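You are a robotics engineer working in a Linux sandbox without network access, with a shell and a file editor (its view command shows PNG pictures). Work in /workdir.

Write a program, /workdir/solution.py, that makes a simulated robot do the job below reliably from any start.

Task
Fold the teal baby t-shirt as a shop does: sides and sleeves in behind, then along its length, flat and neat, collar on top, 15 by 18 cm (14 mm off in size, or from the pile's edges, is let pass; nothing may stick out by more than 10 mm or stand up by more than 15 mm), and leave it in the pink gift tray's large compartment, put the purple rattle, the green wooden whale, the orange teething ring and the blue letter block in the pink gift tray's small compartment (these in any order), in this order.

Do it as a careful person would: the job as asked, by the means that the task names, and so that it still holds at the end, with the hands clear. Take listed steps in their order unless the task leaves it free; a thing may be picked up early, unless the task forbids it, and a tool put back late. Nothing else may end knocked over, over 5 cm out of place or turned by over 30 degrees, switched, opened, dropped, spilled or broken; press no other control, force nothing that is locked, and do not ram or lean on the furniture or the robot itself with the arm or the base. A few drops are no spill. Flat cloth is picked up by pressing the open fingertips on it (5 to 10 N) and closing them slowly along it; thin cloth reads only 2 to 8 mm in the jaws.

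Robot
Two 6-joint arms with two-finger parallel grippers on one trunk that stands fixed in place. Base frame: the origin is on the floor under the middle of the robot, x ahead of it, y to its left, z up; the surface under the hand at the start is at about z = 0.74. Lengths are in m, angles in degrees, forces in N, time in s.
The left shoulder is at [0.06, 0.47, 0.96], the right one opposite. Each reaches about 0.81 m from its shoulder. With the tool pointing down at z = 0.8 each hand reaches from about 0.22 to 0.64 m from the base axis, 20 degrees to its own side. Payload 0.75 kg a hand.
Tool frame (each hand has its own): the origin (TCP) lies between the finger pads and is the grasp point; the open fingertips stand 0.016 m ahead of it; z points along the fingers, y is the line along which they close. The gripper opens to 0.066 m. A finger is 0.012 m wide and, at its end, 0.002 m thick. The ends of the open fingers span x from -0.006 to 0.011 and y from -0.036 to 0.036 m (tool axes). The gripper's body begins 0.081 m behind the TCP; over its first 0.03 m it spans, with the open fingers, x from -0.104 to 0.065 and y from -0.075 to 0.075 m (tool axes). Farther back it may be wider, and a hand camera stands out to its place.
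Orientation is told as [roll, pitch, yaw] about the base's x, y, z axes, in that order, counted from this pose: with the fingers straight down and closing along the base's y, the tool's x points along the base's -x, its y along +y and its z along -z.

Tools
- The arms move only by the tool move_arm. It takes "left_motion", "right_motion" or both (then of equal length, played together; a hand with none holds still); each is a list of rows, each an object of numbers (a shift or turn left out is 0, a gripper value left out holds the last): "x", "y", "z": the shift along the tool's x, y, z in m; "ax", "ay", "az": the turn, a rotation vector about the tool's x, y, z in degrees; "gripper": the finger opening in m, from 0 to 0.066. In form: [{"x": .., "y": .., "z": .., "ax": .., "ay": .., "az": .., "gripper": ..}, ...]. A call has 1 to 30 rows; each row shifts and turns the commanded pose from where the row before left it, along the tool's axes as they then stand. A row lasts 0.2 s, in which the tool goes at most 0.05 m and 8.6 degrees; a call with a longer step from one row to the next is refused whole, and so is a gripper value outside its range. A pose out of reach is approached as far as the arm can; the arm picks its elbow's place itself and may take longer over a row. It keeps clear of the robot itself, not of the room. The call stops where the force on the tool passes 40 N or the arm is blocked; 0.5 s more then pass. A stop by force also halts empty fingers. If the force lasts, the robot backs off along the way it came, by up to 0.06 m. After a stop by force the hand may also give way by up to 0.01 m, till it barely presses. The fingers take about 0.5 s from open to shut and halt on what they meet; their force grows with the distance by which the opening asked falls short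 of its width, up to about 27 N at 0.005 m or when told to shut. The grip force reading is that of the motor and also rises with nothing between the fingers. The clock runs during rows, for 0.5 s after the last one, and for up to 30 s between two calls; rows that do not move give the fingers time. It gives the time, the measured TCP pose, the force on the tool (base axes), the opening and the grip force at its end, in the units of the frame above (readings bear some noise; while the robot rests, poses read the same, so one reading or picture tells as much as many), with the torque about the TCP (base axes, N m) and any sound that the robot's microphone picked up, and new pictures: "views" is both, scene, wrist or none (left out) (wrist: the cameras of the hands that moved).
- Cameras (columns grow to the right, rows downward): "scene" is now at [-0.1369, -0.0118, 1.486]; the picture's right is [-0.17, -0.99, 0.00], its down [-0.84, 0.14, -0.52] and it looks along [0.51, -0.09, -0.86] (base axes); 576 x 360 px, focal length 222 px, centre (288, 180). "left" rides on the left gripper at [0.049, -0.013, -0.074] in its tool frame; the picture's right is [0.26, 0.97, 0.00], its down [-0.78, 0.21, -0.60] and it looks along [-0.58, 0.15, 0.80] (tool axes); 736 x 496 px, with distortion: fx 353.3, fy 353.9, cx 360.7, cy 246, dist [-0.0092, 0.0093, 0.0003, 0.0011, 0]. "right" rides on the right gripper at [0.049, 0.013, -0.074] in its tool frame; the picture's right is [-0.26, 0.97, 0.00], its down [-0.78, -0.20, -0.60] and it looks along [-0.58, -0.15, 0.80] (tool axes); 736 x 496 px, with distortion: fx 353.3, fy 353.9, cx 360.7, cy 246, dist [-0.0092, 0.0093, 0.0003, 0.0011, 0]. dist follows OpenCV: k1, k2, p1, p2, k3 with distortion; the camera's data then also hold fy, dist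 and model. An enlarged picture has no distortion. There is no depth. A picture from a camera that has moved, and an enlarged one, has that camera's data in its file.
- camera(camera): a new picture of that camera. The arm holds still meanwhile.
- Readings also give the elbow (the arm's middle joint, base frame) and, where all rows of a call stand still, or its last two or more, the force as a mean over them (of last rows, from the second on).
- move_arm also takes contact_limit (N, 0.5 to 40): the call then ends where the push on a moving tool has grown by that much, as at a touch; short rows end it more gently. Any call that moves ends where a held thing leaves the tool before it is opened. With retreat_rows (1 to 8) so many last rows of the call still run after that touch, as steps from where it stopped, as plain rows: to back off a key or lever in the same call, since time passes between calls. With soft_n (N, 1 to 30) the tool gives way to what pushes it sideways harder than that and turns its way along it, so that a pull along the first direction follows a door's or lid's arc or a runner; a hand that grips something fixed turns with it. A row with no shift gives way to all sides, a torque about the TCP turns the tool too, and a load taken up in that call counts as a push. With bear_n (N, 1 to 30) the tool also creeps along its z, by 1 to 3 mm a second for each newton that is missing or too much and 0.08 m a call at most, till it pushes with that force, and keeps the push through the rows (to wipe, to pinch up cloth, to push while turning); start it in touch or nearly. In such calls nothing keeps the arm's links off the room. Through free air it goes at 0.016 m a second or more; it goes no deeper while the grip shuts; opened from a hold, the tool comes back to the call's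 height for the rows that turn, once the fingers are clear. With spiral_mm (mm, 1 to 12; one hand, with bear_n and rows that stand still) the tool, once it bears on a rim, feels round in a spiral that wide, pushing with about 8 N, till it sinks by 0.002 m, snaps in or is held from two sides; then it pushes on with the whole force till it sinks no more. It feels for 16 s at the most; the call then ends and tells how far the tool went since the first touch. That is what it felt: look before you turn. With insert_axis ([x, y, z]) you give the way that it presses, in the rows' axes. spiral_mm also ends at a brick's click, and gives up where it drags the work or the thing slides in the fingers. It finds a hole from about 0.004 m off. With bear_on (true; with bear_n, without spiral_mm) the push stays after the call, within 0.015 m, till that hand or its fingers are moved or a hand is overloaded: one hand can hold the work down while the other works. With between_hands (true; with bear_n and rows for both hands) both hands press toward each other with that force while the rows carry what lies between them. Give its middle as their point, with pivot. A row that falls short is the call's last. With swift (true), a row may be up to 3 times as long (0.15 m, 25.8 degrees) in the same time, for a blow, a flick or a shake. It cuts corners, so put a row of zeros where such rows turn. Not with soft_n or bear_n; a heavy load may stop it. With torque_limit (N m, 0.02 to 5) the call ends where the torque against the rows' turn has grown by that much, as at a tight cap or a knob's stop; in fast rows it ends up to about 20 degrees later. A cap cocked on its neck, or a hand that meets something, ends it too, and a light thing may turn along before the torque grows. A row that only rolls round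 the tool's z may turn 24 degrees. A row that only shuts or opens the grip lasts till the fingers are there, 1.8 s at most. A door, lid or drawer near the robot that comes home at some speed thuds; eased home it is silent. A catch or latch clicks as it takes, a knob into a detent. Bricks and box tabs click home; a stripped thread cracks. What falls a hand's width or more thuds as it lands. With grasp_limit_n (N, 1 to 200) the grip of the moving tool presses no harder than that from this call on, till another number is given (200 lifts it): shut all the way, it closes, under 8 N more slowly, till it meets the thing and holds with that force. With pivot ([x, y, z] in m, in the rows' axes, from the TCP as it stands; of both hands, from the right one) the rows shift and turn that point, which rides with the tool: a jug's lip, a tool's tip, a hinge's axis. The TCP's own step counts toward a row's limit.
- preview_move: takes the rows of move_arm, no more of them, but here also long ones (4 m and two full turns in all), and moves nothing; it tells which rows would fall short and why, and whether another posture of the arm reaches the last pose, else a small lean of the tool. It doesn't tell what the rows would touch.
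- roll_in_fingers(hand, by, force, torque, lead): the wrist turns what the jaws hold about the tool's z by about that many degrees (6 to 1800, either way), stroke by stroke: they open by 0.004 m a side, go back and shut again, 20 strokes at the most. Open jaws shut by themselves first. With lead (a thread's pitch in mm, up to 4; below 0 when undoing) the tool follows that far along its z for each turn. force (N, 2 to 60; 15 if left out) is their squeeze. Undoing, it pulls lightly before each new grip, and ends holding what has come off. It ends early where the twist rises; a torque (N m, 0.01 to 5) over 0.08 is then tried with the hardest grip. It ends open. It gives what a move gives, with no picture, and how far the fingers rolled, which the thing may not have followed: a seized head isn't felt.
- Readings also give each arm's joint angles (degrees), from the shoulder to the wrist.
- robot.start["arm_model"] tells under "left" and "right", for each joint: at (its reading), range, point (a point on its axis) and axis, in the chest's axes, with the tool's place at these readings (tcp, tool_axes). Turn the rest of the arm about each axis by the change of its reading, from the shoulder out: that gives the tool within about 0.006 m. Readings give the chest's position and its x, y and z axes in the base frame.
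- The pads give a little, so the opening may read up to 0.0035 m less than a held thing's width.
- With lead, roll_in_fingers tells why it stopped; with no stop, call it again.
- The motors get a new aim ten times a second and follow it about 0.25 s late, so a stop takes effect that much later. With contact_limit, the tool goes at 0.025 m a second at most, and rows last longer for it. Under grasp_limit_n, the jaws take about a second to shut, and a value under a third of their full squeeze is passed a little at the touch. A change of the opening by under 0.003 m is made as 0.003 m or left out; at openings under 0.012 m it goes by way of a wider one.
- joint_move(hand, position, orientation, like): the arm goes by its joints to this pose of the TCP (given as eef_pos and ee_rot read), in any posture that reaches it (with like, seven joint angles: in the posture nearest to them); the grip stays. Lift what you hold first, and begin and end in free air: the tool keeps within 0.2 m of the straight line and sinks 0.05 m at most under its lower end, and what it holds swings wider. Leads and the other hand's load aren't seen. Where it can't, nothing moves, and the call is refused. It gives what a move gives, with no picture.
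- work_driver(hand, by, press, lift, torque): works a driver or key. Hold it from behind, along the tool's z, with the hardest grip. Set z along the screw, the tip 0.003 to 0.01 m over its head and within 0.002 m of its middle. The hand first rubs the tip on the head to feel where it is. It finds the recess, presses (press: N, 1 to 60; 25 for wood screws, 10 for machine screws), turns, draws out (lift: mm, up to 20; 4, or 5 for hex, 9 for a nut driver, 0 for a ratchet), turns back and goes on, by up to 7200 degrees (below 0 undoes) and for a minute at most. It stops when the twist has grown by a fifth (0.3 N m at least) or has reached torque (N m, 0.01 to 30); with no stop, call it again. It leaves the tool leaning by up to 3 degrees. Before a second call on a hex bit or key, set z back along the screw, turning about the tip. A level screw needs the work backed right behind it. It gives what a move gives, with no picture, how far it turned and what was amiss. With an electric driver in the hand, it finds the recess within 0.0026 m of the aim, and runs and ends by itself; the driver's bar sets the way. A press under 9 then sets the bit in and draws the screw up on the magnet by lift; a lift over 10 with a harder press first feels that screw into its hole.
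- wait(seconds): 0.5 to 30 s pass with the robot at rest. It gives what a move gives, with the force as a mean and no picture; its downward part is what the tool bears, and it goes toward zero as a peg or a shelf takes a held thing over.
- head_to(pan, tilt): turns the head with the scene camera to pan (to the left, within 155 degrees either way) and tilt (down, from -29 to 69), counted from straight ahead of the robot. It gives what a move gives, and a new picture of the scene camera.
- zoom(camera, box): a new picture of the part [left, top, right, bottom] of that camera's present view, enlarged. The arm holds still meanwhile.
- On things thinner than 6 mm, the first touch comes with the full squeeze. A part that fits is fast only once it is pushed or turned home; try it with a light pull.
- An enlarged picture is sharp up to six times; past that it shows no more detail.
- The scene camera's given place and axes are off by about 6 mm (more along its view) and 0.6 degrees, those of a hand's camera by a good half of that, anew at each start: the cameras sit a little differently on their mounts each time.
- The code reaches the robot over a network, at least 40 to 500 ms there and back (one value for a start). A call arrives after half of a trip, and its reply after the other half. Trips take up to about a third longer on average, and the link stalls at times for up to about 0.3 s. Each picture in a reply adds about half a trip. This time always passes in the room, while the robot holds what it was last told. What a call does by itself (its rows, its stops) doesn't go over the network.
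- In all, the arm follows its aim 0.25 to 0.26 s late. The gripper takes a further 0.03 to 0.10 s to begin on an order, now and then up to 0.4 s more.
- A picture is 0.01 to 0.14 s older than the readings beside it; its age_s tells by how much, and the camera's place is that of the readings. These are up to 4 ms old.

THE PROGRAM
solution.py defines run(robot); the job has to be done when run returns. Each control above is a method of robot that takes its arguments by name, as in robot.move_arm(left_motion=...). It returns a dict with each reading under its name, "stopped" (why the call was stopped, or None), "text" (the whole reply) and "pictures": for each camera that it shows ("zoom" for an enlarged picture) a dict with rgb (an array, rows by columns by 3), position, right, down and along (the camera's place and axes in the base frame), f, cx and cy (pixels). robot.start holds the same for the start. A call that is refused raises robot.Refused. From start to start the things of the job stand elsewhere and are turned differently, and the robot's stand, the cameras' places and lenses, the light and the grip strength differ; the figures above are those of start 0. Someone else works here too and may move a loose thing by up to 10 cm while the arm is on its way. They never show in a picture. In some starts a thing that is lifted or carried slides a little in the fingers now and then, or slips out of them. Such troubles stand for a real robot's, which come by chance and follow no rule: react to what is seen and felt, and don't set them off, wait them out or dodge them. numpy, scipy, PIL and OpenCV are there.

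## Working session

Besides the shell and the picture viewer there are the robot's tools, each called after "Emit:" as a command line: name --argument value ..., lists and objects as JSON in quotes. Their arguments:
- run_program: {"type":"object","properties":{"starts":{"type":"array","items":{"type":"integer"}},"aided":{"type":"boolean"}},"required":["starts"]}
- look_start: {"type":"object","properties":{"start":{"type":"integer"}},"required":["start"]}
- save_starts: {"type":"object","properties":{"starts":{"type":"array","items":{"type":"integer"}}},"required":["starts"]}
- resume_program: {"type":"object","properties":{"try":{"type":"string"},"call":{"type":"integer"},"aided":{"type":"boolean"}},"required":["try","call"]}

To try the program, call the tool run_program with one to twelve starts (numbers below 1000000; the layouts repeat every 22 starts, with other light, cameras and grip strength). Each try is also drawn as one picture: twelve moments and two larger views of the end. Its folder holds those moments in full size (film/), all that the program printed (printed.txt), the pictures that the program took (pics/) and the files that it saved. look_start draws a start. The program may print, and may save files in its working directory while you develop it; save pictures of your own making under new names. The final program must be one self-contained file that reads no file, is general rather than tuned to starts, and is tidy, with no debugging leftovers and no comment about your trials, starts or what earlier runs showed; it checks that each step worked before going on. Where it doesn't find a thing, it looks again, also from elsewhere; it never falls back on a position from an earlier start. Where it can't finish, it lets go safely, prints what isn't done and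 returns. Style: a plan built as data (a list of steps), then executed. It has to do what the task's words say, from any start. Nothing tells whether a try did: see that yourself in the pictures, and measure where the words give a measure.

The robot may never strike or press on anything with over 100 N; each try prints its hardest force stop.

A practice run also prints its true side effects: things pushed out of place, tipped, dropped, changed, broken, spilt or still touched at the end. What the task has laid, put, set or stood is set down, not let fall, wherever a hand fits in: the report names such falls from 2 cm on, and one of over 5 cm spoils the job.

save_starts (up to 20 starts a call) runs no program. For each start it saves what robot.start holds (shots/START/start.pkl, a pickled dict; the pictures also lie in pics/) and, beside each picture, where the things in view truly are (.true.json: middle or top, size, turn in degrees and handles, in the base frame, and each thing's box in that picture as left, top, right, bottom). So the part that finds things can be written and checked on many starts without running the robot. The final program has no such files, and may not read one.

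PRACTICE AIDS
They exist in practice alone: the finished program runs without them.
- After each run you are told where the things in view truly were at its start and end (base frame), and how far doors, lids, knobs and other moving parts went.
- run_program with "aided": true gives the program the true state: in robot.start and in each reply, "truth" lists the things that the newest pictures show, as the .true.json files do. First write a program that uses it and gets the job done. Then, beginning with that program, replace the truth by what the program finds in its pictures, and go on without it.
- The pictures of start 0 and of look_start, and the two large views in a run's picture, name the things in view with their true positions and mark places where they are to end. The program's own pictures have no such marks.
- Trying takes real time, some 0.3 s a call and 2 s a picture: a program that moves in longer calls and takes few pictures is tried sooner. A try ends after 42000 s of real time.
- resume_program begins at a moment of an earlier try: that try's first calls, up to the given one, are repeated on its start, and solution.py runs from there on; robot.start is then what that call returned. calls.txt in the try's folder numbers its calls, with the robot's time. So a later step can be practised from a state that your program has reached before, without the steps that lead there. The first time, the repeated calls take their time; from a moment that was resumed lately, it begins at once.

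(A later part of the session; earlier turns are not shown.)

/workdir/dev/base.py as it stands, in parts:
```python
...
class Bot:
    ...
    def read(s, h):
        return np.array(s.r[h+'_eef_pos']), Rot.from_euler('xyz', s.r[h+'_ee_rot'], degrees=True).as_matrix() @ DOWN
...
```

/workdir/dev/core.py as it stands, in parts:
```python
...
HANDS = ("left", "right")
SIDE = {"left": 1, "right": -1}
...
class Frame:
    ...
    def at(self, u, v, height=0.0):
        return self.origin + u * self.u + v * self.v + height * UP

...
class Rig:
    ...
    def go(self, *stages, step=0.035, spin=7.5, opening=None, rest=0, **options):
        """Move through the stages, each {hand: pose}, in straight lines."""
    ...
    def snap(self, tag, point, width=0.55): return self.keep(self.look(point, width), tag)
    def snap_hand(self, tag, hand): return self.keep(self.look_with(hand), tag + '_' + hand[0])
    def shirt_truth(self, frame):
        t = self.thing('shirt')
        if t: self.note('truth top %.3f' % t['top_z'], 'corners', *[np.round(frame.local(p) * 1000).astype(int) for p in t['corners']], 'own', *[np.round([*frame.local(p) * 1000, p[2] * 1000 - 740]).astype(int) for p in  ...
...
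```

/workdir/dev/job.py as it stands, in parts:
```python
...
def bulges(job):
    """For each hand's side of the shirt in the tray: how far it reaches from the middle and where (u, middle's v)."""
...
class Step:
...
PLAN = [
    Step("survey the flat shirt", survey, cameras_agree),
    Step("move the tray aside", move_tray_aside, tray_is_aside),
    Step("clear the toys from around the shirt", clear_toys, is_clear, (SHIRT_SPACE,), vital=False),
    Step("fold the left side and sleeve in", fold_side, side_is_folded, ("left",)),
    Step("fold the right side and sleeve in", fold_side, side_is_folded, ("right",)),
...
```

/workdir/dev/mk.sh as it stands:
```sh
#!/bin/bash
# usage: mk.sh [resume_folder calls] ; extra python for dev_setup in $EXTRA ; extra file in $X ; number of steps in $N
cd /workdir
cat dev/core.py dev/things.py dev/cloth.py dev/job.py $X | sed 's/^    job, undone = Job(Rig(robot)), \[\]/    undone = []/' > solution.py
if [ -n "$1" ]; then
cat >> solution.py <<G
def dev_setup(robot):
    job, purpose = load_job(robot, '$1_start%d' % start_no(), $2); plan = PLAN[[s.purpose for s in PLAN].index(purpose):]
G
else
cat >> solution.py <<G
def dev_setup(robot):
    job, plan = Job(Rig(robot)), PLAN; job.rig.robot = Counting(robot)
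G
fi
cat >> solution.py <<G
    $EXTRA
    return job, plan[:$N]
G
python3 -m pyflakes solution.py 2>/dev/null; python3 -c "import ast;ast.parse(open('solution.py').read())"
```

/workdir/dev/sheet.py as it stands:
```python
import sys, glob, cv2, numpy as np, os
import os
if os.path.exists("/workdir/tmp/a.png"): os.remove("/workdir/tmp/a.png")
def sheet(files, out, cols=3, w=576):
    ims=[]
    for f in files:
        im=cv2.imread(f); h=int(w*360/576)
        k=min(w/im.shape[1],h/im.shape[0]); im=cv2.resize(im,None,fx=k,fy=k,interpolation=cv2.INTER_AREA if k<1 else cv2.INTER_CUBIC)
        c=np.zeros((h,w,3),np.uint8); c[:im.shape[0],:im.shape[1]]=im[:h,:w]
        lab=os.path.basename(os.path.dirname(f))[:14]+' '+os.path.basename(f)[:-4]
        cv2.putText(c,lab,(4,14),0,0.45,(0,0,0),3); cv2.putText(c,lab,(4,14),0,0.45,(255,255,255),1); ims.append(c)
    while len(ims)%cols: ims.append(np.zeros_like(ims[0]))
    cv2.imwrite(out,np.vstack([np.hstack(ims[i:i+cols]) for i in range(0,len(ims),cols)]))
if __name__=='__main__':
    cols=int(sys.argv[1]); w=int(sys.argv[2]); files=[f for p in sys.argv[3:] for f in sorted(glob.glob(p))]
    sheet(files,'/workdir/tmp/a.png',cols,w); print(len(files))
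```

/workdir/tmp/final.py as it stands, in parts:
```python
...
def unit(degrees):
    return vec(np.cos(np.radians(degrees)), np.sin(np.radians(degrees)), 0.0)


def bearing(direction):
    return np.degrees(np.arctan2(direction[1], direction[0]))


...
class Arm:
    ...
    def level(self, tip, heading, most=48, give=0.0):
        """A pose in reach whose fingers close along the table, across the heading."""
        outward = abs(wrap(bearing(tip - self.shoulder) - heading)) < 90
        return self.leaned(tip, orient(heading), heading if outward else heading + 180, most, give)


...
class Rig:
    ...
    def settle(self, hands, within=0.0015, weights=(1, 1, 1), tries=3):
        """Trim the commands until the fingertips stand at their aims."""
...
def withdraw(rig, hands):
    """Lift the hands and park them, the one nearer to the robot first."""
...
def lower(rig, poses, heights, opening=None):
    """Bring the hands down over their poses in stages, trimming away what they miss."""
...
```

View /workdir/tmp/a.png

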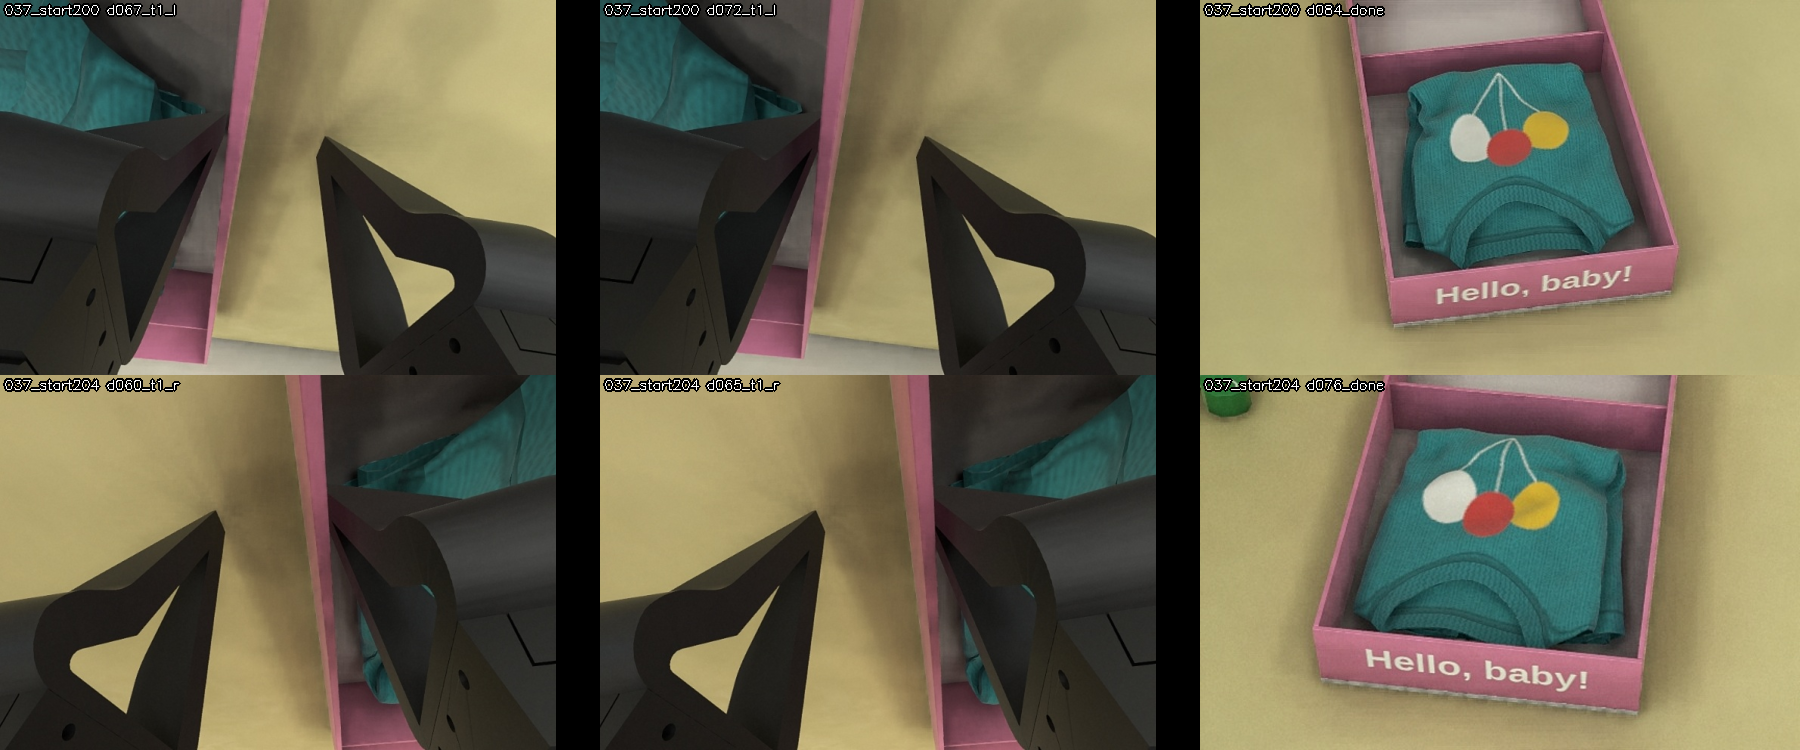

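```bash
cd /workdir && f=""; for s in 200 204 206; do d=runs/037_start$s; f="$f $(ls $d/d*_laid.jpg | tail -1) $(ls $d/d*_pack.jpg | tail -1) $(ls $d/d*_half.jpg | tail -1) $(ls $d/d*_rim.jpg | tail -1)"; done; python3 dev/sheet.py 4 480 $f; for s in 200 204 206; do grep -h "^# fold\|^# wanted\|^# follow\|^# skew" runs/037_start$s/log.txt | sed 's/array//g; s/Frame//' | cut -c1-130; echo; done
```

```text
12
# follow (0.3049, -0.0666, 21.0) 1.0 752 moved [-1.  1.] -0.4
# fold 1 (0.2977, -0.0610, 23.3) 551 (([0.0654, 0.0696]), ([0.02, 0.31]))
# wanted [0.062 0.072] miss [([-9., -4.]), ([-8., -3.])]
# fold 1 (0.2952, -0.0684, 24.6) 455 (([0.069, 0.071]), ([0.02, 0.31]))
# fold 1 (0.3019, 0.0801, -11.2) 472 (([0.0702, 0.0715]), ([0.02, 0.31]))
# follow (0.3005, 0.0791, -10.9) 0.94 600 moved [-1. -1.] 0.3
# fold -1 (0.2949, 0.0699, -10.6) 383 (([0.0591, 0.0761]), ([0.02, 0.24]))
# wanted [0.059      0.07254574] miss [([-8., -1.]), ([ -6., -11.])]
# fold -1 (0.2942, 0.0724, -11.3) 747 (([0.0636, 0.075 ]), ([0.02, 0.31]))
# follow (0.2929, 0.0779, -12.6) 0.94 480 moved [-2.  1.] -1.3
# skew 0 8
# follow (0.2758, 0.0789, -11.2) 1.0 296 moved [-19.   3.] 0.1
# skew 8 15

# follow (0.3046, -0.0664, 21.2) 1.0 740 moved [-0.  2.] -0.7
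# fold 1 (0.2972, -0.0655, 23.8) 556 (([0.0681, 0.0677]), ([0.02, 0.3 ]))
# wanted [0.062 0.072] miss [([-9., -8.]), ([-9., -7.])]
# fold 1 (0.2963, -0.0687, 24.5) 461 (([0.0694, 0.0671]), ([0.02, 0.31]))
# fold 1 (0.2985, 0.0781, -10.6) 476 (([0.0699, 0.0651]), ([0.02, 0.31]))
# follow (0.2973, 0.0762, -10.2) 0.95 595 moved [-1. -1.] 0.5
# fold -1 (0.2896, 0.0775, -12.5) 435 (([0.0648, 0.0793]), ([0.02, 0.25]))
# wanted [0.059 0.075] miss [([-6., -7.]), ([ -8., -13.])]
# fold -1 (0.2886, 0.0913, -17.3) 744 (([0.0716, 0.0802]), ([0.02, 0.31]))
# follow (0.2889, 0.0926, -17.7) 0.95 553 moved [-0.  0.] -0.3
# skew 16 8
# follow (0.2700, 0.0989, -16.8) 1.0 235 moved [-20.   3.] 0.6
# skew 8 15

# follow (0.3062, -0.0699, 21.6) 1.0 753 moved [0. 0.] -0.1
# fold 1 (0.2971, -0.0603, 22.0) 555 (([0.0659, 0.0694]), ([0.02, 0.3 ]))
# wanted [0.062 0.072] miss [([-8., -3.]), ([-7., -7.])]
# fold 1 (0.2960, -0.0622, 22.3) 464 (([0.0675, 0.0697]), ([0.02, 0.31]))
# fold 1 (0.3013, 0.0800, -10.9) 475 (([0.0693, 0.068 ]), ([0.02, 0.31]))
# follow (0.3003, 0.0779, -10.3) 0.94 586 moved [-1. -0.] 0.6
# fold -1 (0.2950, 0.0697, -10.5) 390 (([0.0573, 0.0753]), ([0.02, 0.25]))
# wanted [0.059 0.075] miss [([-8., -1.]), ([ -6., -10.])]
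# fold -1 (0.2942, 0.0743, -11.7) 754 (([0.0621, 0.0745]), ([0.02, 0.31]))
# follow (0.2943, 0.0769, -12.4) 0.97 486 moved [-1.  1.] -0.6
# skew 0 8
# follow (0.2740, 0.0735, -10.8) 1.0 249 moved [-20.  -2.] 1.0
# skew 8 15
```

View /workdir/tmp/a.png

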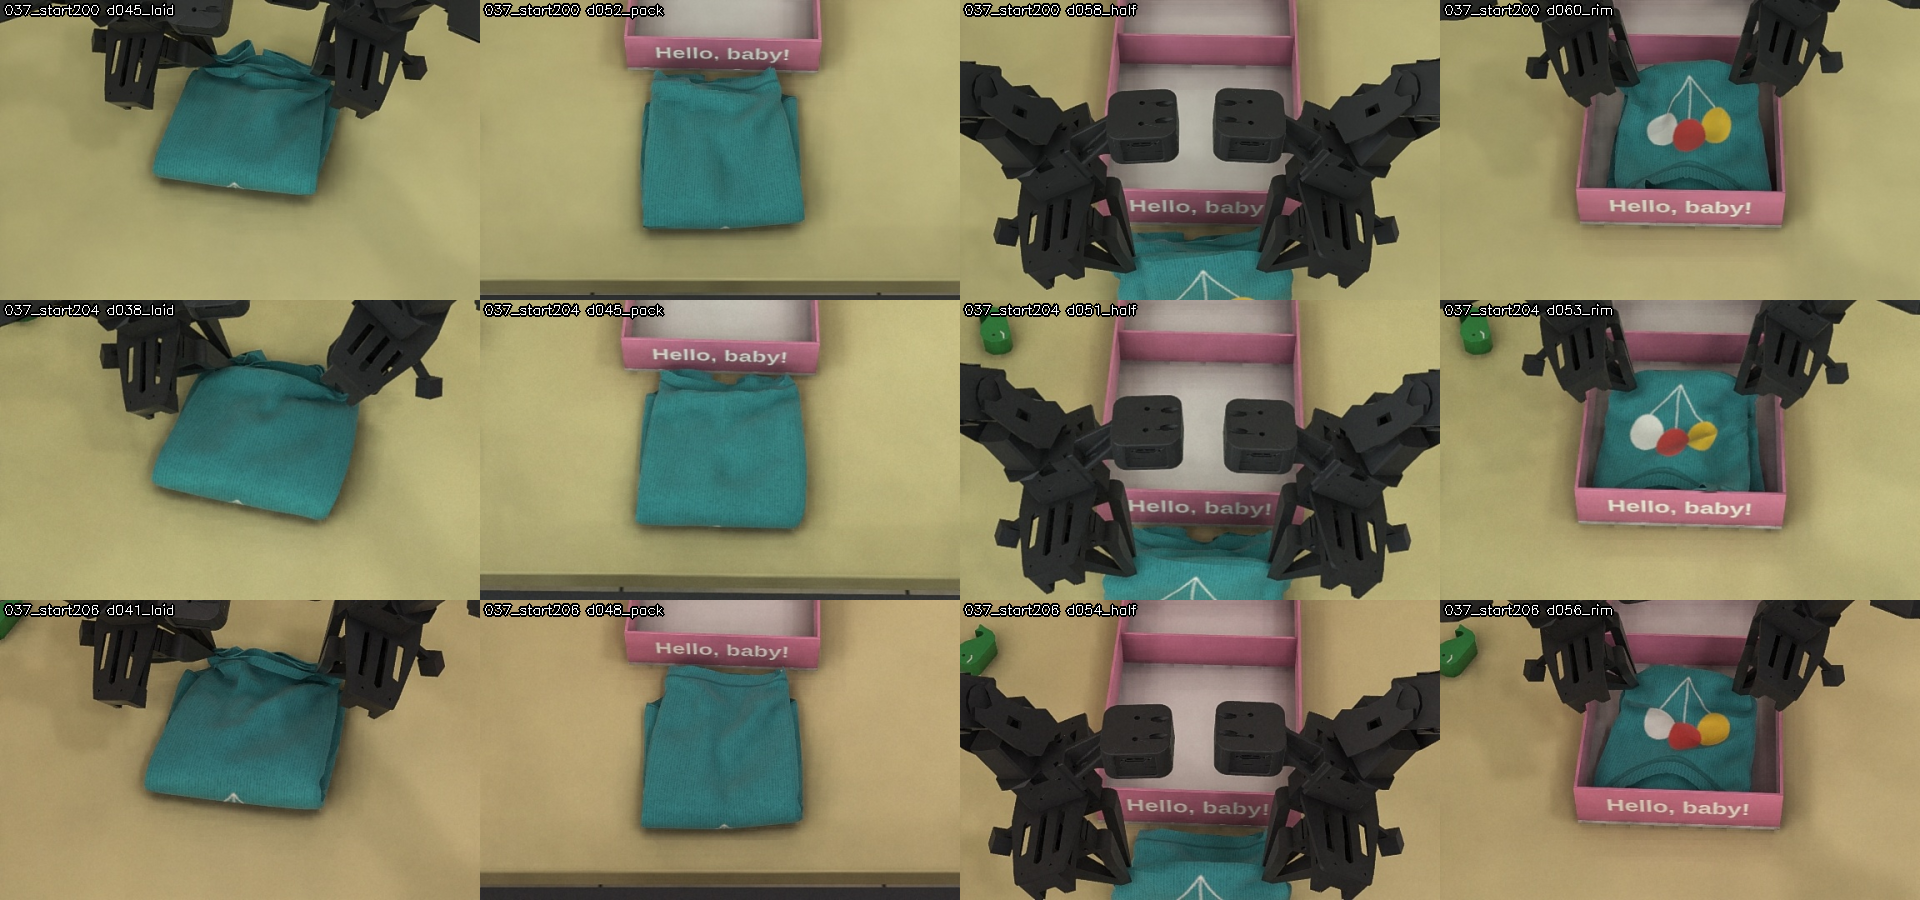

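```bash
cd /workdir && cat > dev/x1.py <<'F'


def square_up(job, half=0.066, low=0.011, uu=None):
    """Push the layers of the pack into line from both sides. Of each hand, one finger stays outside the wall."""
    rig, gap = job.rig, 0.04
    found = bulges(job)
    reach, u, middle = max(found.values())
    u, tray = np.clip(u if uu is None else uu, -0.075, 0.04), job.tray
    middle = middle + (found['left'][0] - found['right'][0]) / 4

    def poses(half, height, centre=0.0):
        return {hand: rig.arms[hand].level(tray.at(u, centre + SIDE[hand] * (half + gap / 2), height), tray.angle)
                for hand in HANDS}

    lower(rig, poses(0.082, 0.04), [0.04, 0.025], gap)
    rig.go(poses(0.082, 0.04), poses(0.091, 0.032), poses(0.091, low), step=0.006)
    rig.settle(HANDS, 0.002, (0, 0, 1), 2)
    for h in HANDS: rig.snap_hand('t0', h)
    rig.go(poses(half, low, middle), step=0.005)
    rig.settle(HANDS, 0.002, (1, 1, 0), 1)
    for h in HANDS: rig.snap_hand('t1', h)
    rig.snap('sq', tray.at(0, 0), 0.35); rig.shirt_truth(tray)
    rig.go(poses(0.084, low + 0.005), step=0.006)
    rig.go({hand: (tip + 0.01 * unit(bearing(tip - rig.arms[hand].shoulder)), axes) for hand, (tip, axes) in poses(0.084, 0.045).items()}, poses(0.084, 0.1), step=0.01)
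    withdraw(rig, HANDS)

def trial(job):
    square_up(job)
    square_up(job, 0.060)
    square_up(job, 0.054)
    bulges(job)
PLAN[7] = Step(PLAN[7].purpose, trial, lambda job: True)
F
X=dev/x1.py N=1 EXTRA='pass' dev/mk.sh 037 198; tail -3 runs/037_start204/calls.txt; sed -n 196,201p runs/037_start204/calls.txt
```

```text
440 565.6 s move_arm
441 565.8 s zoom
442 566.1 s zoom
196 288.1 s move_arm
197 288.2 s zoom
198 288.6 s zoom
199 288.9 s zoom
200 289.2 s zoom
201 292.8 s move_arm
```

Emit:
resume_program --try "037_start204" --call 198 --aided true

```text
start 204: the program ran to its end; ended at 360 s after 53 calls; force stops 0; side effects: none; picture: runs/038_start204/film.png
truly, at the start (base frame, m): pink gift tray's large compartment top [0.415, -0.38, 0.744], turned -83.0 degrees; teal baby t-shirt middle [0.445, -0.028, 0.742], its own corners (two of the hem, then the upper outer ends) [[0.277, -0.18, 0.742], [0.25, 0.087, 0.745], [0.51, 0.189, 0.743], [0.553, -0.227, 0.743]], the middle of its top edge [0.605, -0.011, 0.742], 100% lying open; purple rattle middle [0.358, 0.302, 0.756], turned -117.0 degrees; pink gift tray's small compartment top [0.58, -0.36, 0.744], turned -83.0 degrees; green wooden whale middle [0.712, 0.229, 0.75], turned -164.0 degrees; orange teething ring middle [0.632, 0.303, 0.748], turned -101.0 degrees; blue letter block middle [0.49, 0.283, 0.758], turned -87.0 degrees; pink gift tray middle [0.472, -0.373, 0.765], turned -83.0 degrees
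truly, at the end (base frame, m): pink gift tray's large compartment top [0.547, -0.013, 0.744], turned -88.0 degrees; teal baby t-shirt middle [0.558, -0.008, 0.757], its own corners (two of the hem, then the upper outer ends) [[0.476, -0.038, 0.756], [0.471, 0.008, 0.754], [0.54, -0.011, 0.753], [0.54, 0.04, 0.754]], the middle of its top edge [0.471, -0.001, 0.755], 25% lying open; purple rattle middle [0.358, 0.302, 0.756], turned -117.0 degrees; pink gift tray's small compartment top [0.713, -0.006, 0.744], turned -88.0 degrees; green wooden whale middle [0.712, 0.229, 0.75], turned -164.0 degrees; orange teething ring middle [0.632, 0.303, 0.748], turned -101.0 degrees; blue letter block middle [0.49, 0.283, 0.758], turned -87.0 degrees; blue marble box middle [0.34, -0.805, 0.758], turned -85.0 degrees; green puzzle box middle [0.44, -0.805, 0.758], turned -93.0 degrees
All steps are done.
```

```bash
cd /workdir && d=runs/038_start204; grep -v "^# tray\|^park\|^withdraw" $d/log.txt | sed 's/array//g' | cut -c1-185 | head -50; python3 dev/sheet.py 4 480 $(ls $d/d*_done.jpg) $(ls $d/d*_sq.jpg) $(ls $d/d*_t1_r.jpg | head -1)
```

```text
# STEP tuck in what sticks out of the pack 0
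# CALL 199
# truth top 0.780 corners [ 74 -69] [78 63] [-66  79] [-58 -87] own [-71 -38  12] [-75  24  13] [-9 -3 13] [-5 50 13] neck [-74  11]
# bulges [20. 11.] {'left': (73, -32), 'right': (95, -51)}
lower     w5 t294.3 | l [502 111 811] e[-5  5 -9] r[1 1 0] F[-9  8  1] o40.2 g0 | r [ 500 -102  812] e[-5 -3 -8] r[-1  1  0] F[-12 -11   1] o39.6 g0 
lower     w5 t295.4 | l [509 105 804] e[ 2  0 -1] r[1 1 0] F[-9 10  1] o40.2 g0 | r [504 -98 803] e[-1  0 -2] r[-1  1  0] F[-10  -8   2] o39.6 g0 
square_up w13 t298.5 | l [507 112 752] e[ 0 -2  1] r[1 1 0] F[-2  2  3] o40.2 g0 | r [ 505 -106  752] e[1 1 1] r[0 0 0] F[-2 -1  3] o39.6 g0 
square_up w28 t301.2 | l [507  96 750] e[ 0  0 -1] r[1 1 0] F[0 1 2] o40.2 g0 | r [505 -78 749] e[ 0 -1 -2] r[0 1 0] F[-5 -5  3] o39.6 g0 
# truth top 0.780 corners [ 73 -70] [78 64] [-84  48] [-68 -58] own [-70 -26  23] [-74  20  20] [-8 -2 13] [-5 51 16] neck [-73  10]
square_up w53 t303.8 | l [502 102 748] e[-5 -6 -8] r[1 1 0] F[ 13 -12   0] o40.5 g1 | r [501 -94 748] e[-4  6 -8] r[0 0 1] F[12 13  0] o39.9 g1 
square_up w63 t306.6 | l [507 108 822] e[  0   0 -18] r[1 2 0] F[ 8 -8 -3] o40.2 g0 | r [ 505 -105  820] e[  0  -5 -20] r[-1  2  0] F[16 12 -2] o39.6 g0 
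# truth top 0.779 corners [ 74 -71] [79 63] [-66  74] [-66 -72] own [-70 -36  16] [-75  20  14] [-8 -4 13] [-6 49 13] neck [-75   8]
# bulges [19. 10.] {'left': (70, -22), 'right': (88, -23)}
lower     w70 t316.3 | l [532 110 812] e[-3  2 -8] r[1 1 0] F[-12  10   0] o40.2 g0 | r [ 528 -102  809] e[ -4  -5 -11] r[0 1 0] F[-11 -10   1] o39.6 g0 
lower     w71 t317.4 | l [535 107 805] e[0 0 0] r[1 1 0] F[ 2 -1  3] o40.2 g0 | r [531 -98 803] e[-1 -2 -2] r[-1  1  0] F[-12 -10   2] o39.6 g0 
square_up w73 t320.7 | l [533 116 751] e[-2  0  0] r[1 0 0] F[-4  2  3] o40.2 g0 | r [ 531 -105  752] e[0 1 1] r[0 0 0] F[-1 -1  2] o39.6 g0 
square_up w89 t323.6 | l [533  95 749] e[-1  5 -2] r[1 1 0] F[-9 10  3] o39.9 g0 | r [532 -72 751] e[ 0 -2  0] r[-1  1  0] F[-12 -12   5] o39.3 g0 
settle    w98 t324.5 | l [536  90 749] e[ 1  0 -2] r[1 1 0] F[-10  10   3] o39.9 g0 | r [533 -70 751] e[ 1 -1  0] r[-1  1  0] F[-12 -12   4] o39.3 g0 
# truth top 0.782 corners [ 75 -67] [82 68] [-82  46] [-68 -51] own [-69 -22  18] [-70  18  23] [-4  2 13] [-2 48 20] neck [-70  12]
square_up w118 t327.0 | l [534 105 748] e[-1 -4 -8] r[1 1 0] F[ 5 -5 -1] o40.2 g0 | r [526 -89 749] e[-5 10 -7] r[0 0 0] F[12 11  0] o39.9 g1 
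square_up w131 t329.7 | l [534 108 820] e[ -1  -1 -20] r[1 2 0] F[ 16 -14  -2] o40.2 g0 | r [530 -99 823] e[ -1   0 -17] r[-1  2  0] F[15 13 -2] o39.6 g0 
# truth top 0.779 corners [-72 -63] [ 74 -73] [81 63] [-65  78] own [-72 -33  12] [-75  21  14] [-8 -4 13] [-5 49 14] neck [-75  10]
# bulges [19. 10.] {'left': (71, -23), 'right': (85, -21)}
lower     w138 t339.3 | l [522  99 810] e[ -4   3 -10] r[1 1 0] F[-12  11   0] o40.2 g0 | r [ 529 -111  810] e[ -5  -3 -10] r[0 1 0] F[-12  -9   0] o39.6 g0 
lower     w138 t340.5 | l [524  98 803] e[-3  2 -2] r[1 1 0] F[-10   9   1] o40.2 g0 | r [ 531 -109  803] e[-3 -1 -2] r[-1  1  0] F[-11 -10   1] o39.6 g0 
square_up w145 t343.7 | l [525 105 752] e[-1  0  1] r[1 1 0] F[-6  5  3] o40.2 g0 | r [ 534 -117  752] e[0 0 1] r[0 1 0] F[-6 -4  3] o39.6 g0 
square_up w164 t346.9 | l [526  77 750] e[-1  3 -1] r[1 1 0] F[-5  6  2] o40.2 g0 | r [535 -77 750] e[ 2 -4 -1] r[-1  1  0] F[-13 -12   4] o39.6 g0 
settle    w173 t347.8 | l [528  74 750] e[ 1  0 -1] r[1 1 0] F[-12  11   2] o39.9 g0 | r [535 -76 750] e[ 2 -3 -1] r[-1  0  0] F[-12 -12   5] o39.6 g0 
# truth top 0.785 corners [ 71 -70] [81 66] [-84  44] [-71 -49] own [-70 -19  17] [-72  14  22] [-6  0 12] [-4 43 19] neck [-72   9]
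square_up w201 t350.8 | l [523  93 748] e[-4 -5 -8] r[1 1 0] F[-5  3  0] o40.2 g1 | r [ 528 -100  749] e[-6 10 -7] r[0 1 0] F[12 12  1] o39.9 g1 
square_up w207 t353.5 | l [526  97 821] e[  0  -1 -19] r[2 2 0] F[ 16 -14  -2] o40.2 g0 | r [ 532 -109  822] e[ -1   1 -18] r[-1  2  0] F[15 12 -4] o39.6 g0 
# truth top 0.780 corners [-76 -59] [ 71 -73] [81 64] [-65  79] own [-73 -25  16] [-76  21  14] [-8 -1 13] [-6 50 14] neck [-76  12]
# bulges [18. 11.] {'left': (71, -57), 'right': (81, 23)}
8
```

View /workdir/tmp/a.png

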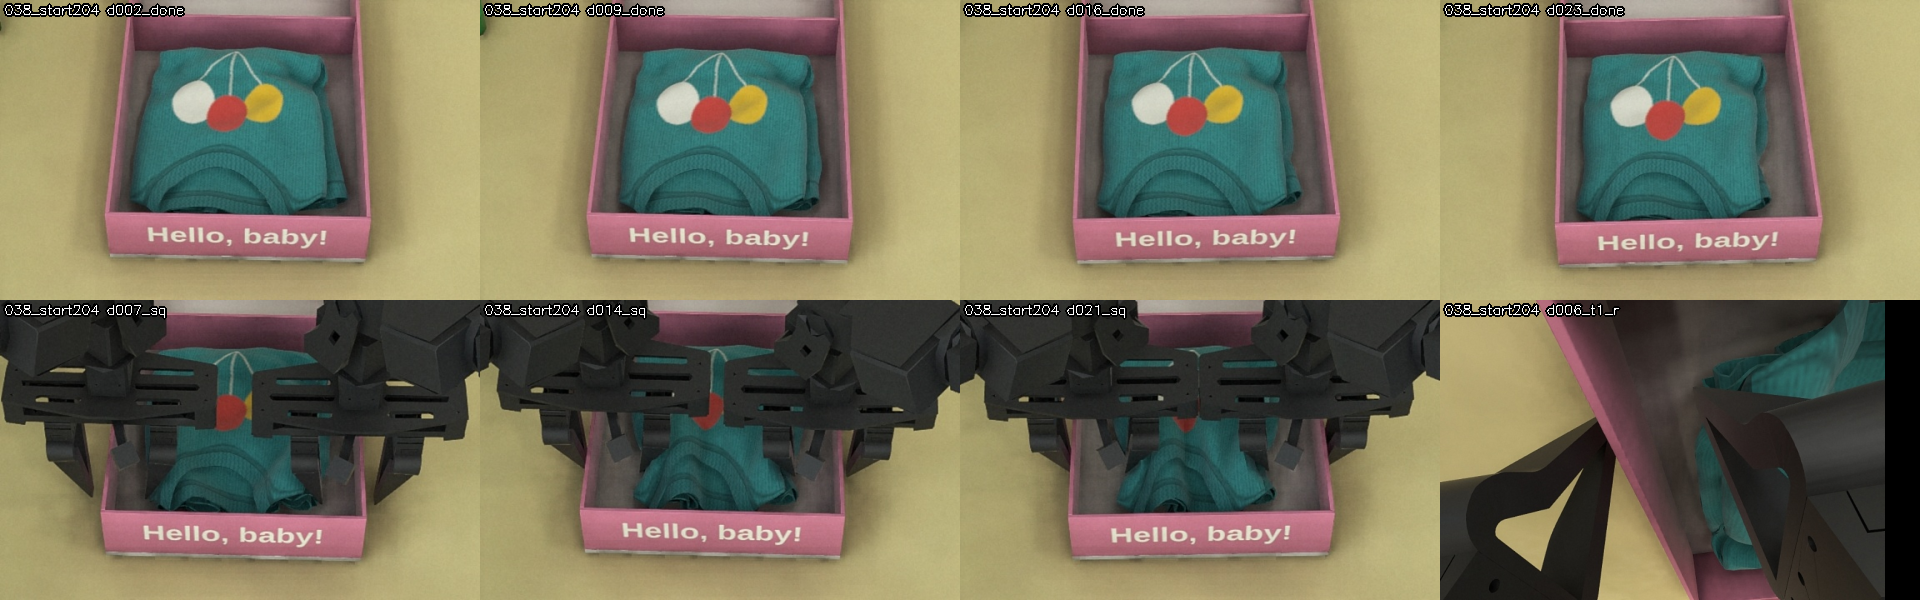

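```bash
cd /workdir && for s in 204 206 209; do echo == $s; grep -n -B7 -A3 "stopped in row" runs/037_start$s/log.txt | grep -v "tuck_in\|# tray" | tail -12 | sed 's/array//g' | cut -c1-230; done; python3 dev/an13.py 037
```

```text
== 204
--
311-# green wooden whale Frame(0.7056, 0.2316, -165.5) {'name': 'green wooden whale', 'centre': [0.712, 0.229, 0.75], 'size': [0.063, 0.02, 0.032], 'yaw': -164.0, 'tilt': 90, 'foot_top_z': [0.74, 0.76]}
312-pick      w2746 t437.3 | l [658 240 793] e[-5  5 -8] r[0 1 0] F[ 2 -1  3] o66.0 g0  stops so far: 1, the hardest at 40 N
313-# hover Frame(0.7057, 0.2316, -166.4) 0.99
314-# grip lean 33 roll 0
315-pick      w2748 t439.0 | l [677 235 768] e[ -9   2 -12] r[0 1 0] F[-11   6   2] o56.1 g0  stops so far: 1, the hardest at 40 N
316-settle    w2749 t439.9 | l [686 233 767] e[  0  -1 -13] r[ 0  1 -1] F[-12   5   3] o56.1 g0  stops so far: 1, the hardest at 40 N
317:pick      w2750 t441.8 | l [708 225 749] e[0 0 0] r[0 0 0] F[12 -6  2] o56.1 g0 stopped in row 5 (left hand): the force on the tool passed its limit at 40 N (the readings are from after the stop); the commanded pose is now the
318:# FAILED Failure('stopped in row 5 (left hand): the force on the tool passed its limit at 40 N (the readings are from after the stop)')
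319-withdraw  w2751 t443.7 | l [702 229 832] e[ -6   3 -18] r[0 2 0] F[ 2 -1 -6] o56.1 g0  stops so far: 2, the hardest at 40 N
320-park      w2753 t447.0 | l [301 462 970] e[1 2 0] r[-1 -1  0] F[ 5 -1  1] o56.1 g0  stops so far: 2, the hardest at 40 N
321-park      w2754 t447.9 | l [298 460 967] e[-2  0 -3] r[0 0 0] F[-2  0 -2] o56.1 g0  stops so far: 2, the hardest at 40 N
== 206
119-# shirt Frame(0.2944, 0.0746, -11.8) 1.0
120-lower     w1005 t183.5 | l [314 122 788] e[3 1 4] r[0 0 0] F[0 1 3] o30.4 g0 | r [294  31 787] e[ 1 -2  3] r[0 0 0] F[-2 -6  3] o30.4 g0 
121-lower     w1006 t184.6 | l [312 120 769] e[ 0 -1  1] r[0 0 0] F[-1  1  3] o30.4 g0 | r [294  32 768] e[ 1 -2  0] r[0 0 0] F[-2 -6  2] o30.4 g0 
122-lower     w1012 t185.7 | l [312 121 758] e[ 1 -1  1] r[0 0 0] F[0 2 4] o30.4 g0 | r [294  33 757] e[1 0 0] r[0 0 0] F[-2 -7  4] o30.4 g0 
123-# follow Frame(0.2943, 0.0769, -12.4) 0.97 486 moved [-1.  1.] -0.6
124-press     w1040 t187.7 | l [312 121 749] e[ 2 -2  5] r[-1 -1  1] F[-5  7 14] o30.4 g0 | r [294  33 748] e[3 4 6] r[ 1 -1  0] F[-3 -7  8] o30.4 g0 
125-press     w1059 t189.0 | l [312 122 749] e[ 4 -5  8] r[-1 -1  1] F[-4  5 17] o30.0 g0 | r [294  34 748] e[ 5 10 14] r[ 2 -1  0] F[-2 -6 13] o30.4 g0 
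126:pinch     w1093 t191.3 | l [305 123 748] e[0 0 0] r[0 0 0] F[-8 10 24] o6.4 g0 | r [293  35 748] e[0 0 0] r[0 0 0] F[-2 -6 13] o6.8 g4 stopped in row 4 (left hand): the force on the tool passed its limit at 53 N (the readings 
127-pinch     w1186 t197.2 | l [305 122 749] e[ 0 -1  1] r[0 0 0] F[ 0 -1  0] o3.2 g7 | r [292  36 749] e[0 1 1] r[0 0 0] F[ 0 -1  2] o4.4 g8  stops so far: 1, the hardest at 53 N
128-ease_off  w1203 t198.3 | l [306 123 761] e[ 1  1 -6] r[0 0 0] F[ 4 -5 -6] o3.2 g6 | r [290  34 758] e[-3 -2 -9] r[-1  0  0] F[ 4  9 -4] o4.0 g8  stops so far: 1, the hardest at 53 N
129-# skew 0 8
== 209
137-# shirt Frame(0.2942, 0.0796, -12.6) 1.0
138-lower     w1211 t231.2 | l [313 117 787] e[ 3 -2  3] r[0 0 0] F[-1  2  3] o29.8 g0 | r [295  29 792] e[ 5 -1  8] r[0 0 0] F[ 1 -1  3] o30.2 g0 
139-lower     w1213 t232.3 | l [313 117 770] e[ 3 -1  2] r[ 0 -1  0] F[ 1 -1  4] o29.8 g0 | r [292  31 768] e[2 0 0] r[ 0 -1  0] F[ 0 -1  3] o30.2 g0 
140-lower     w1222 t233.5 | l [310 118 756] e[ 0  0 -1] r[ 0 -1  0] F[0 0 3] o29.8 g0 | r [292  31 757] e[1 0 0] r[ 0 -1  0] F[ 0 -1  3] o30.2 g0 
141-# follow Frame(0.2943, 0.0824, -13.2) 0.99 491 moved [-1.  1.] -0.6
142-press     w1252 t235.7 | l [311 119 751] e[ 2 -2  6] r[-1 -1  1] F[-5  8 18] o30.1 g1 | r [291  30 749] e[2 4 6] r[ 1 -1  0] F[-4 -9 13] o30.1 g0 
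143-press     w1274 t237.1 | l [310 119 751] e[ 3 -5  8] r[-1 -1  1] F[ 0  0 13] o29.1 g0 | r [291  30 749] e[ 5  9 14] r[ 2 -1 -1] F[-3 -5 16] o30.1 g0 
144:pinch     w1309 t239.1 | l [305 120 749] e[0 0 0] r[0 0 0] F[-4  4 17] o11.5 g1 | r [288  32 749] e[0 0 0] r[0 0 0] F[-2 -5 16] o15.4 g0 stopped in row 3 (left hand): the force on the tool passed its limit at 40 N (the reading
145-pinch     w1445 t245.9 | l [305 120 750] e[ 0 -1  1] r[0 0 0] F[0 0 1] o2.9 g8 | r [289  32 750] e[0 0 1] r[0 0 0] F[0 0 1] o4.0 g10  stops so far: 1, the hardest at 40 N
146-ease_off  w1471 t247.1 | l [304 121 761] e[-1  1 -7] r[1 0 0] F[ 3 -4 -6] o2.9 g8 | r [286  28 755] e[ -3  -3 -12] r[-1  1  0] F[ 2  4 -6] o4.0 g10  stops so far: 1, the hardest at 40 N
147-# skew 0 8Traceback (most recent call last):
  File "/workdir/dev/an13.py", line 16, in <module>
    p=np.array([float(m[1]),float(m[2])]); k=min(last,key=lambda k:np.linalg.norm(last[k]-p))
                                             ~~~^^^^^^^^^^^^^^^^^^^^^^^^^^^^^^^^^^^^^^^^^^^^^
ValueError: min() iterable argument is empty
```

```bash
cd /workdir && python3 - <<'F'
import re,glob,numpy as np
for d in sorted(glob.glob('runs/037_start*')):
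    L=open(d+'/log.txt').read().split('\n'); step=''; out=[]; ft=[]
    for l in L:
        if l.startswith('# STEP'): step=l[7:]; first=True
        m=re.match(r"# tray Frame\((.*?)\) ([\d.]+) .*'top': \[(.*?)\]",l)
        if m and first and step.startswith(('put','make sure')): out.append(np.array(eval(m[3]))[:2]); first=False
        m=re.match(r"# ftray Frame\((.*?)\) ([\d.]+) was Frame\((.*?)\)",l)
        if m: a,b=np.array(eval(m[1])),np.array(eval(m[3])); ft.append('%s:%d/%.0f/%s'%(step[:3],np.linalg.norm(a[:2]-b[:2])*1000,abs((a[2]-b[2]+90)%180-90),m[2][1:]))
    print(d[-3:],'moves',[int(np.linalg.norm(b-a)*1000) for a,b in zip(out,out[1:])]); print('    ',' '.join(ft))
F
grep -h "^# follow" runs/037*/log.txt | sed 's/.*moved//' | tr '\n' ';'
```

```text
200 moves [10, 1, 3, 0, 0]
     mov:0/0/.96 lay:0/0/.87 lay:0/0/.89 lay:0/0/.61 lay:1/1/.5 bri:0/0/.87 put:1/0/.69 put:0/0/.62 put:1/0/.57 put:0/0/.74 put:0/0/.58
201 moves [5, 2, 2, 0, 0]
     mov:0/0/.87 lay:0/0/.85 lay:0/0/.87 lay:1/0/.58 lay:3/1/.42 bri:0/0/.77 put:0/0/.61 put:0/0/.66 put:0/0/.62 put:0/0/.72 put:0/0/.57
203 moves [0, 0, 4, 0, 0]
     mov:0/0/.86 lay:0/0/.88 lay:0/0/.94 lay:1/0/.52 lay:2/0/.5 bri:0/0/.82 put:0/0/.69 put:0/0/.67 put:0/0/.64 put:0/0/.72 put:0/0/.59
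204 moves [7, 0, 2, 4, 0, 0]
     lay:0/0/.91 lay:0/0/.97 lay:0/0/.65 lay:1/0/.5 bri:0/0/.82 put:0/0/.69 put:0/0/.66 put:1/0/.62 put:0/0/.75 put:0/0/.59
205 moves [7, 1, 3, 1, 0]
     mov:0/0/.85 lay:0/0/.86 lay:1/0/.87 lay:1/0/.54 lay:3/0/.51 bri:0/0/.82 put:0/0/.6 put:1/0/.6 put:1/0/.63 put:0/0/.72 put:0/0/.58
206 moves [7, 5, 4, 0, 0]
     mov:0/0/.87 lay:0/0/.88 lay:0/0/.99 lay:0/0/.67 lay:0/0/.5 bri:0/0/.84 put:0/0/.68 put:0/0/.66 put:0/0/.64 put:0/0/.75 put:0/0/.61
209 moves [7, 1, 4, 0, 0]
     mov:0/0/.89 mov:0/0/.88 mov:0/0/.88 lay:0/0/.88 lay:0/0/.98 lay:0/0/.67 lay:0/0/.5 bri:0/0/.83 put:0/0/.69 put:0/0/.66 put:0/0/.65 put:0/0/.75 put:0/0/.62
212 moves [8, 2, 2, 0, 0]
     mov:0/0/.96 mov:0/0/.91 mov:0/0/.89 lay:0/0/.89 lay:0/0/.99 lay:0/0/.58 lay:0/0/.5 bri:0/0/.83 put:0/0/.64 put:0/0/.65 put:0/0/.6 put:0/0/.74 put:0/0/.56
 [-1.  1.] -0.4; [-1. -1.] 0.3; [-2.  1.] -1.3; [-19.   3.] 0.1; [0. 2.] -0.5; [0. 0.] -0.1; [-2.  1.] -0.8; [-23.   5.] -1.1; [-0.  1.] -0.2; [-1. -1.] 0.2; [-0.  0.] -0.1; [-23.   2.] -1.6; [-0.  2.] -0.7; [-1. -1.] 0.5; [-0.  0.] -0.3; [-20.   3.] 0.6; [-0.  1.] -0.3; [-0. -0.] 0.7; [-0.  1.] -0.6; [-23.   5.] -0.5; [0. 0.] -0.1; [-1. -0.] 0.6; [-1.  1.] -0.6; [-20.  -2.] 1.0; [-0.  1.] -0.4; [-1. -1.] 0.6; [-1.  1.] -0.6; [-17.  -1.] 1.1; [0. 2.] -0.3; [-1. -0.] 0.5; [-0.  1.] -0.5; [-20.   2.] 0.9;
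```

```bash
cd /workdir && for s in 209 212; do sed -n '/STEP move the tray/,/STEP clear/p' runs/037_start$s/log.txt | grep -v "^park\|^withdraw\|^lower\|ftray" | cut -c1-110; done
```

```text
# STEP move the tray aside 0
# CALL 27
# tray Frame(0.3800, -0.3277, -15.9) 0.99 {'name': "pink gift tray's large compartment", 'top': [0.378, -0.327
# tray Frame(0.3801, -0.3277, -15.9) 0.99 {'name': "pink gift tray's large compartment", 'top': [0.378, -0.327
drag_tray w39 t48.2 | r [ 394 -428  770] e[1 0 0] r[ 1 -1  0] F[1 0 3] o30.1 g0 
drag_tray w41 t50.6 | r [ 393 -429  767] e[ 0  0 -3] r[1 0 0] F[1 0 3] o2.6 g17 
drag_tray w43 t53.1 | r [ 418 -438  767] e[-2  1 -3] r[ 1  0 -2] F[-7 -1  6] o3.0 g17 
drag_tray w45 t55.2 | r [ 418 -438  767] e[-2  1 -3] r[ 1  0 -3] F[1 0 0] o23.8 g0 
# tray Frame(0.3853, -0.3427, -4.8) 0.99 {'name': "pink gift tray's large compartment", 'top': [0.384, -0.342,
drag_tray w51 t64.4 | r [ 419 -438  769] e[ 1  2 -1] r[1 0 0] F[2 0 3] o29.8 g0 
drag_tray w53 t67.7 | r [ 419 -438  768] e[ 1  1 -2] r[ 1 -1  0] F[1 0 3] o2.6 g17 
drag_tray w55 t69.6 | r [ 419 -437  768] e[-1  1 -2] r[ 1  0 -2] F[-6 -1  6] o2.9 g16 
drag_tray w57 t71.8 | r [ 419 -438  768] e[-1  1 -2] r[ 1  0 -3] F[1 0 0] o23.7 g0 
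# tray Frame(0.3853, -0.3426, -4.7) 0.99 {'name': "pink gift tray's large compartment", 'top': [0.384, -0.342,
drag_tray w64 t80.8 | r [ 419 -437  772] e[1 2 2] r[1 0 0] F[1 0 4] o29.8 g0 
drag_tray w67 t83.8 | r [ 418 -436  770] e[1 3 0] r[1 0 0] F[1 0 3] o2.6 g17 
drag_tray w69 t85.7 | r [ 418 -436  770] e[-2  2  0] r[ 1  0 -2] F[-7  0  6] o3.0 g17 
drag_tray w71 t87.9 | r [ 418 -436  770] e[-2  2  0] r[ 1  0 -3] F[1 0 0] o23.7 g0 
# tray Frame(0.3855, -0.3413, -4.7) 0.99 {'name': "pink gift tray's large compartment", 'top': [0.384, -0.341,
# tray Frame(0.3853, -0.3412, -4.8) 0.99 {'name': "pink gift tray's large compartment", 'top': [0.384, -0.341,
# STEP clear the toys from around the shirt 0
# STEP move the tray aside 0
# CALL 27
# tray Frame(0.4306, -0.3688, 16.8) 0.99 {'name': "pink gift tray's large compartment", 'top': [0.419, -0.371,
# tray Frame(0.4306, -0.3688, 16.8) 0.99 {'name': "pink gift tray's large compartment", 'top': [0.419, -0.371,
drag_tray w36 t42.1 | r [ 498 -445  771] e[2 2 1] r[1 0 0] F[2 0 3] o30.0 g0 
drag_tray w38 t45.0 | r [ 498 -444  770] e[2 2 0] r[1 0 0] F[1 0 3] o2.6 g17 
drag_tray w40 t46.9 | r [ 475 -438  769] e[ 4  1 -1] r[ 1 -1  2] F[ 9 -1  3] o4.1 g18 
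settle    w41 t47.7 | r [ 471 -438  769] e[ 1  1 -1] r[ 1 -1  1] F[9 0 3] o4.1 g17 
drag_tray w42 t48.9 | r [ 469 -438  768] e[-2  1 -2] r[1 0 0] F[5 0 0] o23.7 g0 
# tray Frame(0.4168, -0.3513, 7.8) 0.99 {'name': "pink gift tray's large compartment", 'top': [0.405, -0.354, 
drag_tray w48 t57.5 | r [ 473 -436  772] e[4 3 2] r[1 0 0] F[2 0 3] o30.0 g0 
drag_tray w50 t60.4 | r [ 471 -436  771] e[2 3 1] r[1 0 0] F[0 0 3] o2.6 g16 
drag_tray w52 t62.1 | r [ 471 -436  771] e[1 3 1] r[1 0 2] F[-7 -2  6] o3.3 g18 
drag_tray w53 t63.3 | r [ 471 -436  769] e[ 0  3 -1] r[1 0 0] F[-6 -1  3] o24.4 g0 
# tray Frame(0.4167, -0.3491, 7.1) 0.99 {'name': "pink gift tray's large compartment", 'top': [0.405, -0.352, 
drag_tray w59 t71.7 | r [ 472 -434  772] e[4 3 2] r[1 0 0] F[1 0 3] o30.3 g0 
drag_tray w61 t74.4 | r [ 470 -434  771] e[2 3 1] r[1 0 0] F[1 0 2] o2.6 g17 
drag_tray w63 t76.1 | r [ 470 -435  771] e[0 4 1] r[1 0 2] F[-10  -1   6] o3.3 g16 
settle    w64 t76.9 | r [ 471 -435  771] e[0 4 1] r[1 0 2] F[-10   0   6] o3.3 g16 
drag_tray w65 t78.9 | r [ 471 -435  771] e[0 4 1] r[1 0 3] F[-2  0  0] o24.1 g0 
# tray Frame(0.4194, -0.3469, 5.5) 0.99 {'name': "pink gift tray's large compartment", 'top': [0.407, -0.35, 0
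# tray Frame(0.4193, -0.3468, 5.4) 0.99 {'name': "pink gift tray's large compartment", 'top': [0.407, -0.35, 0
# STEP clear the toys from around the shirt 0
```

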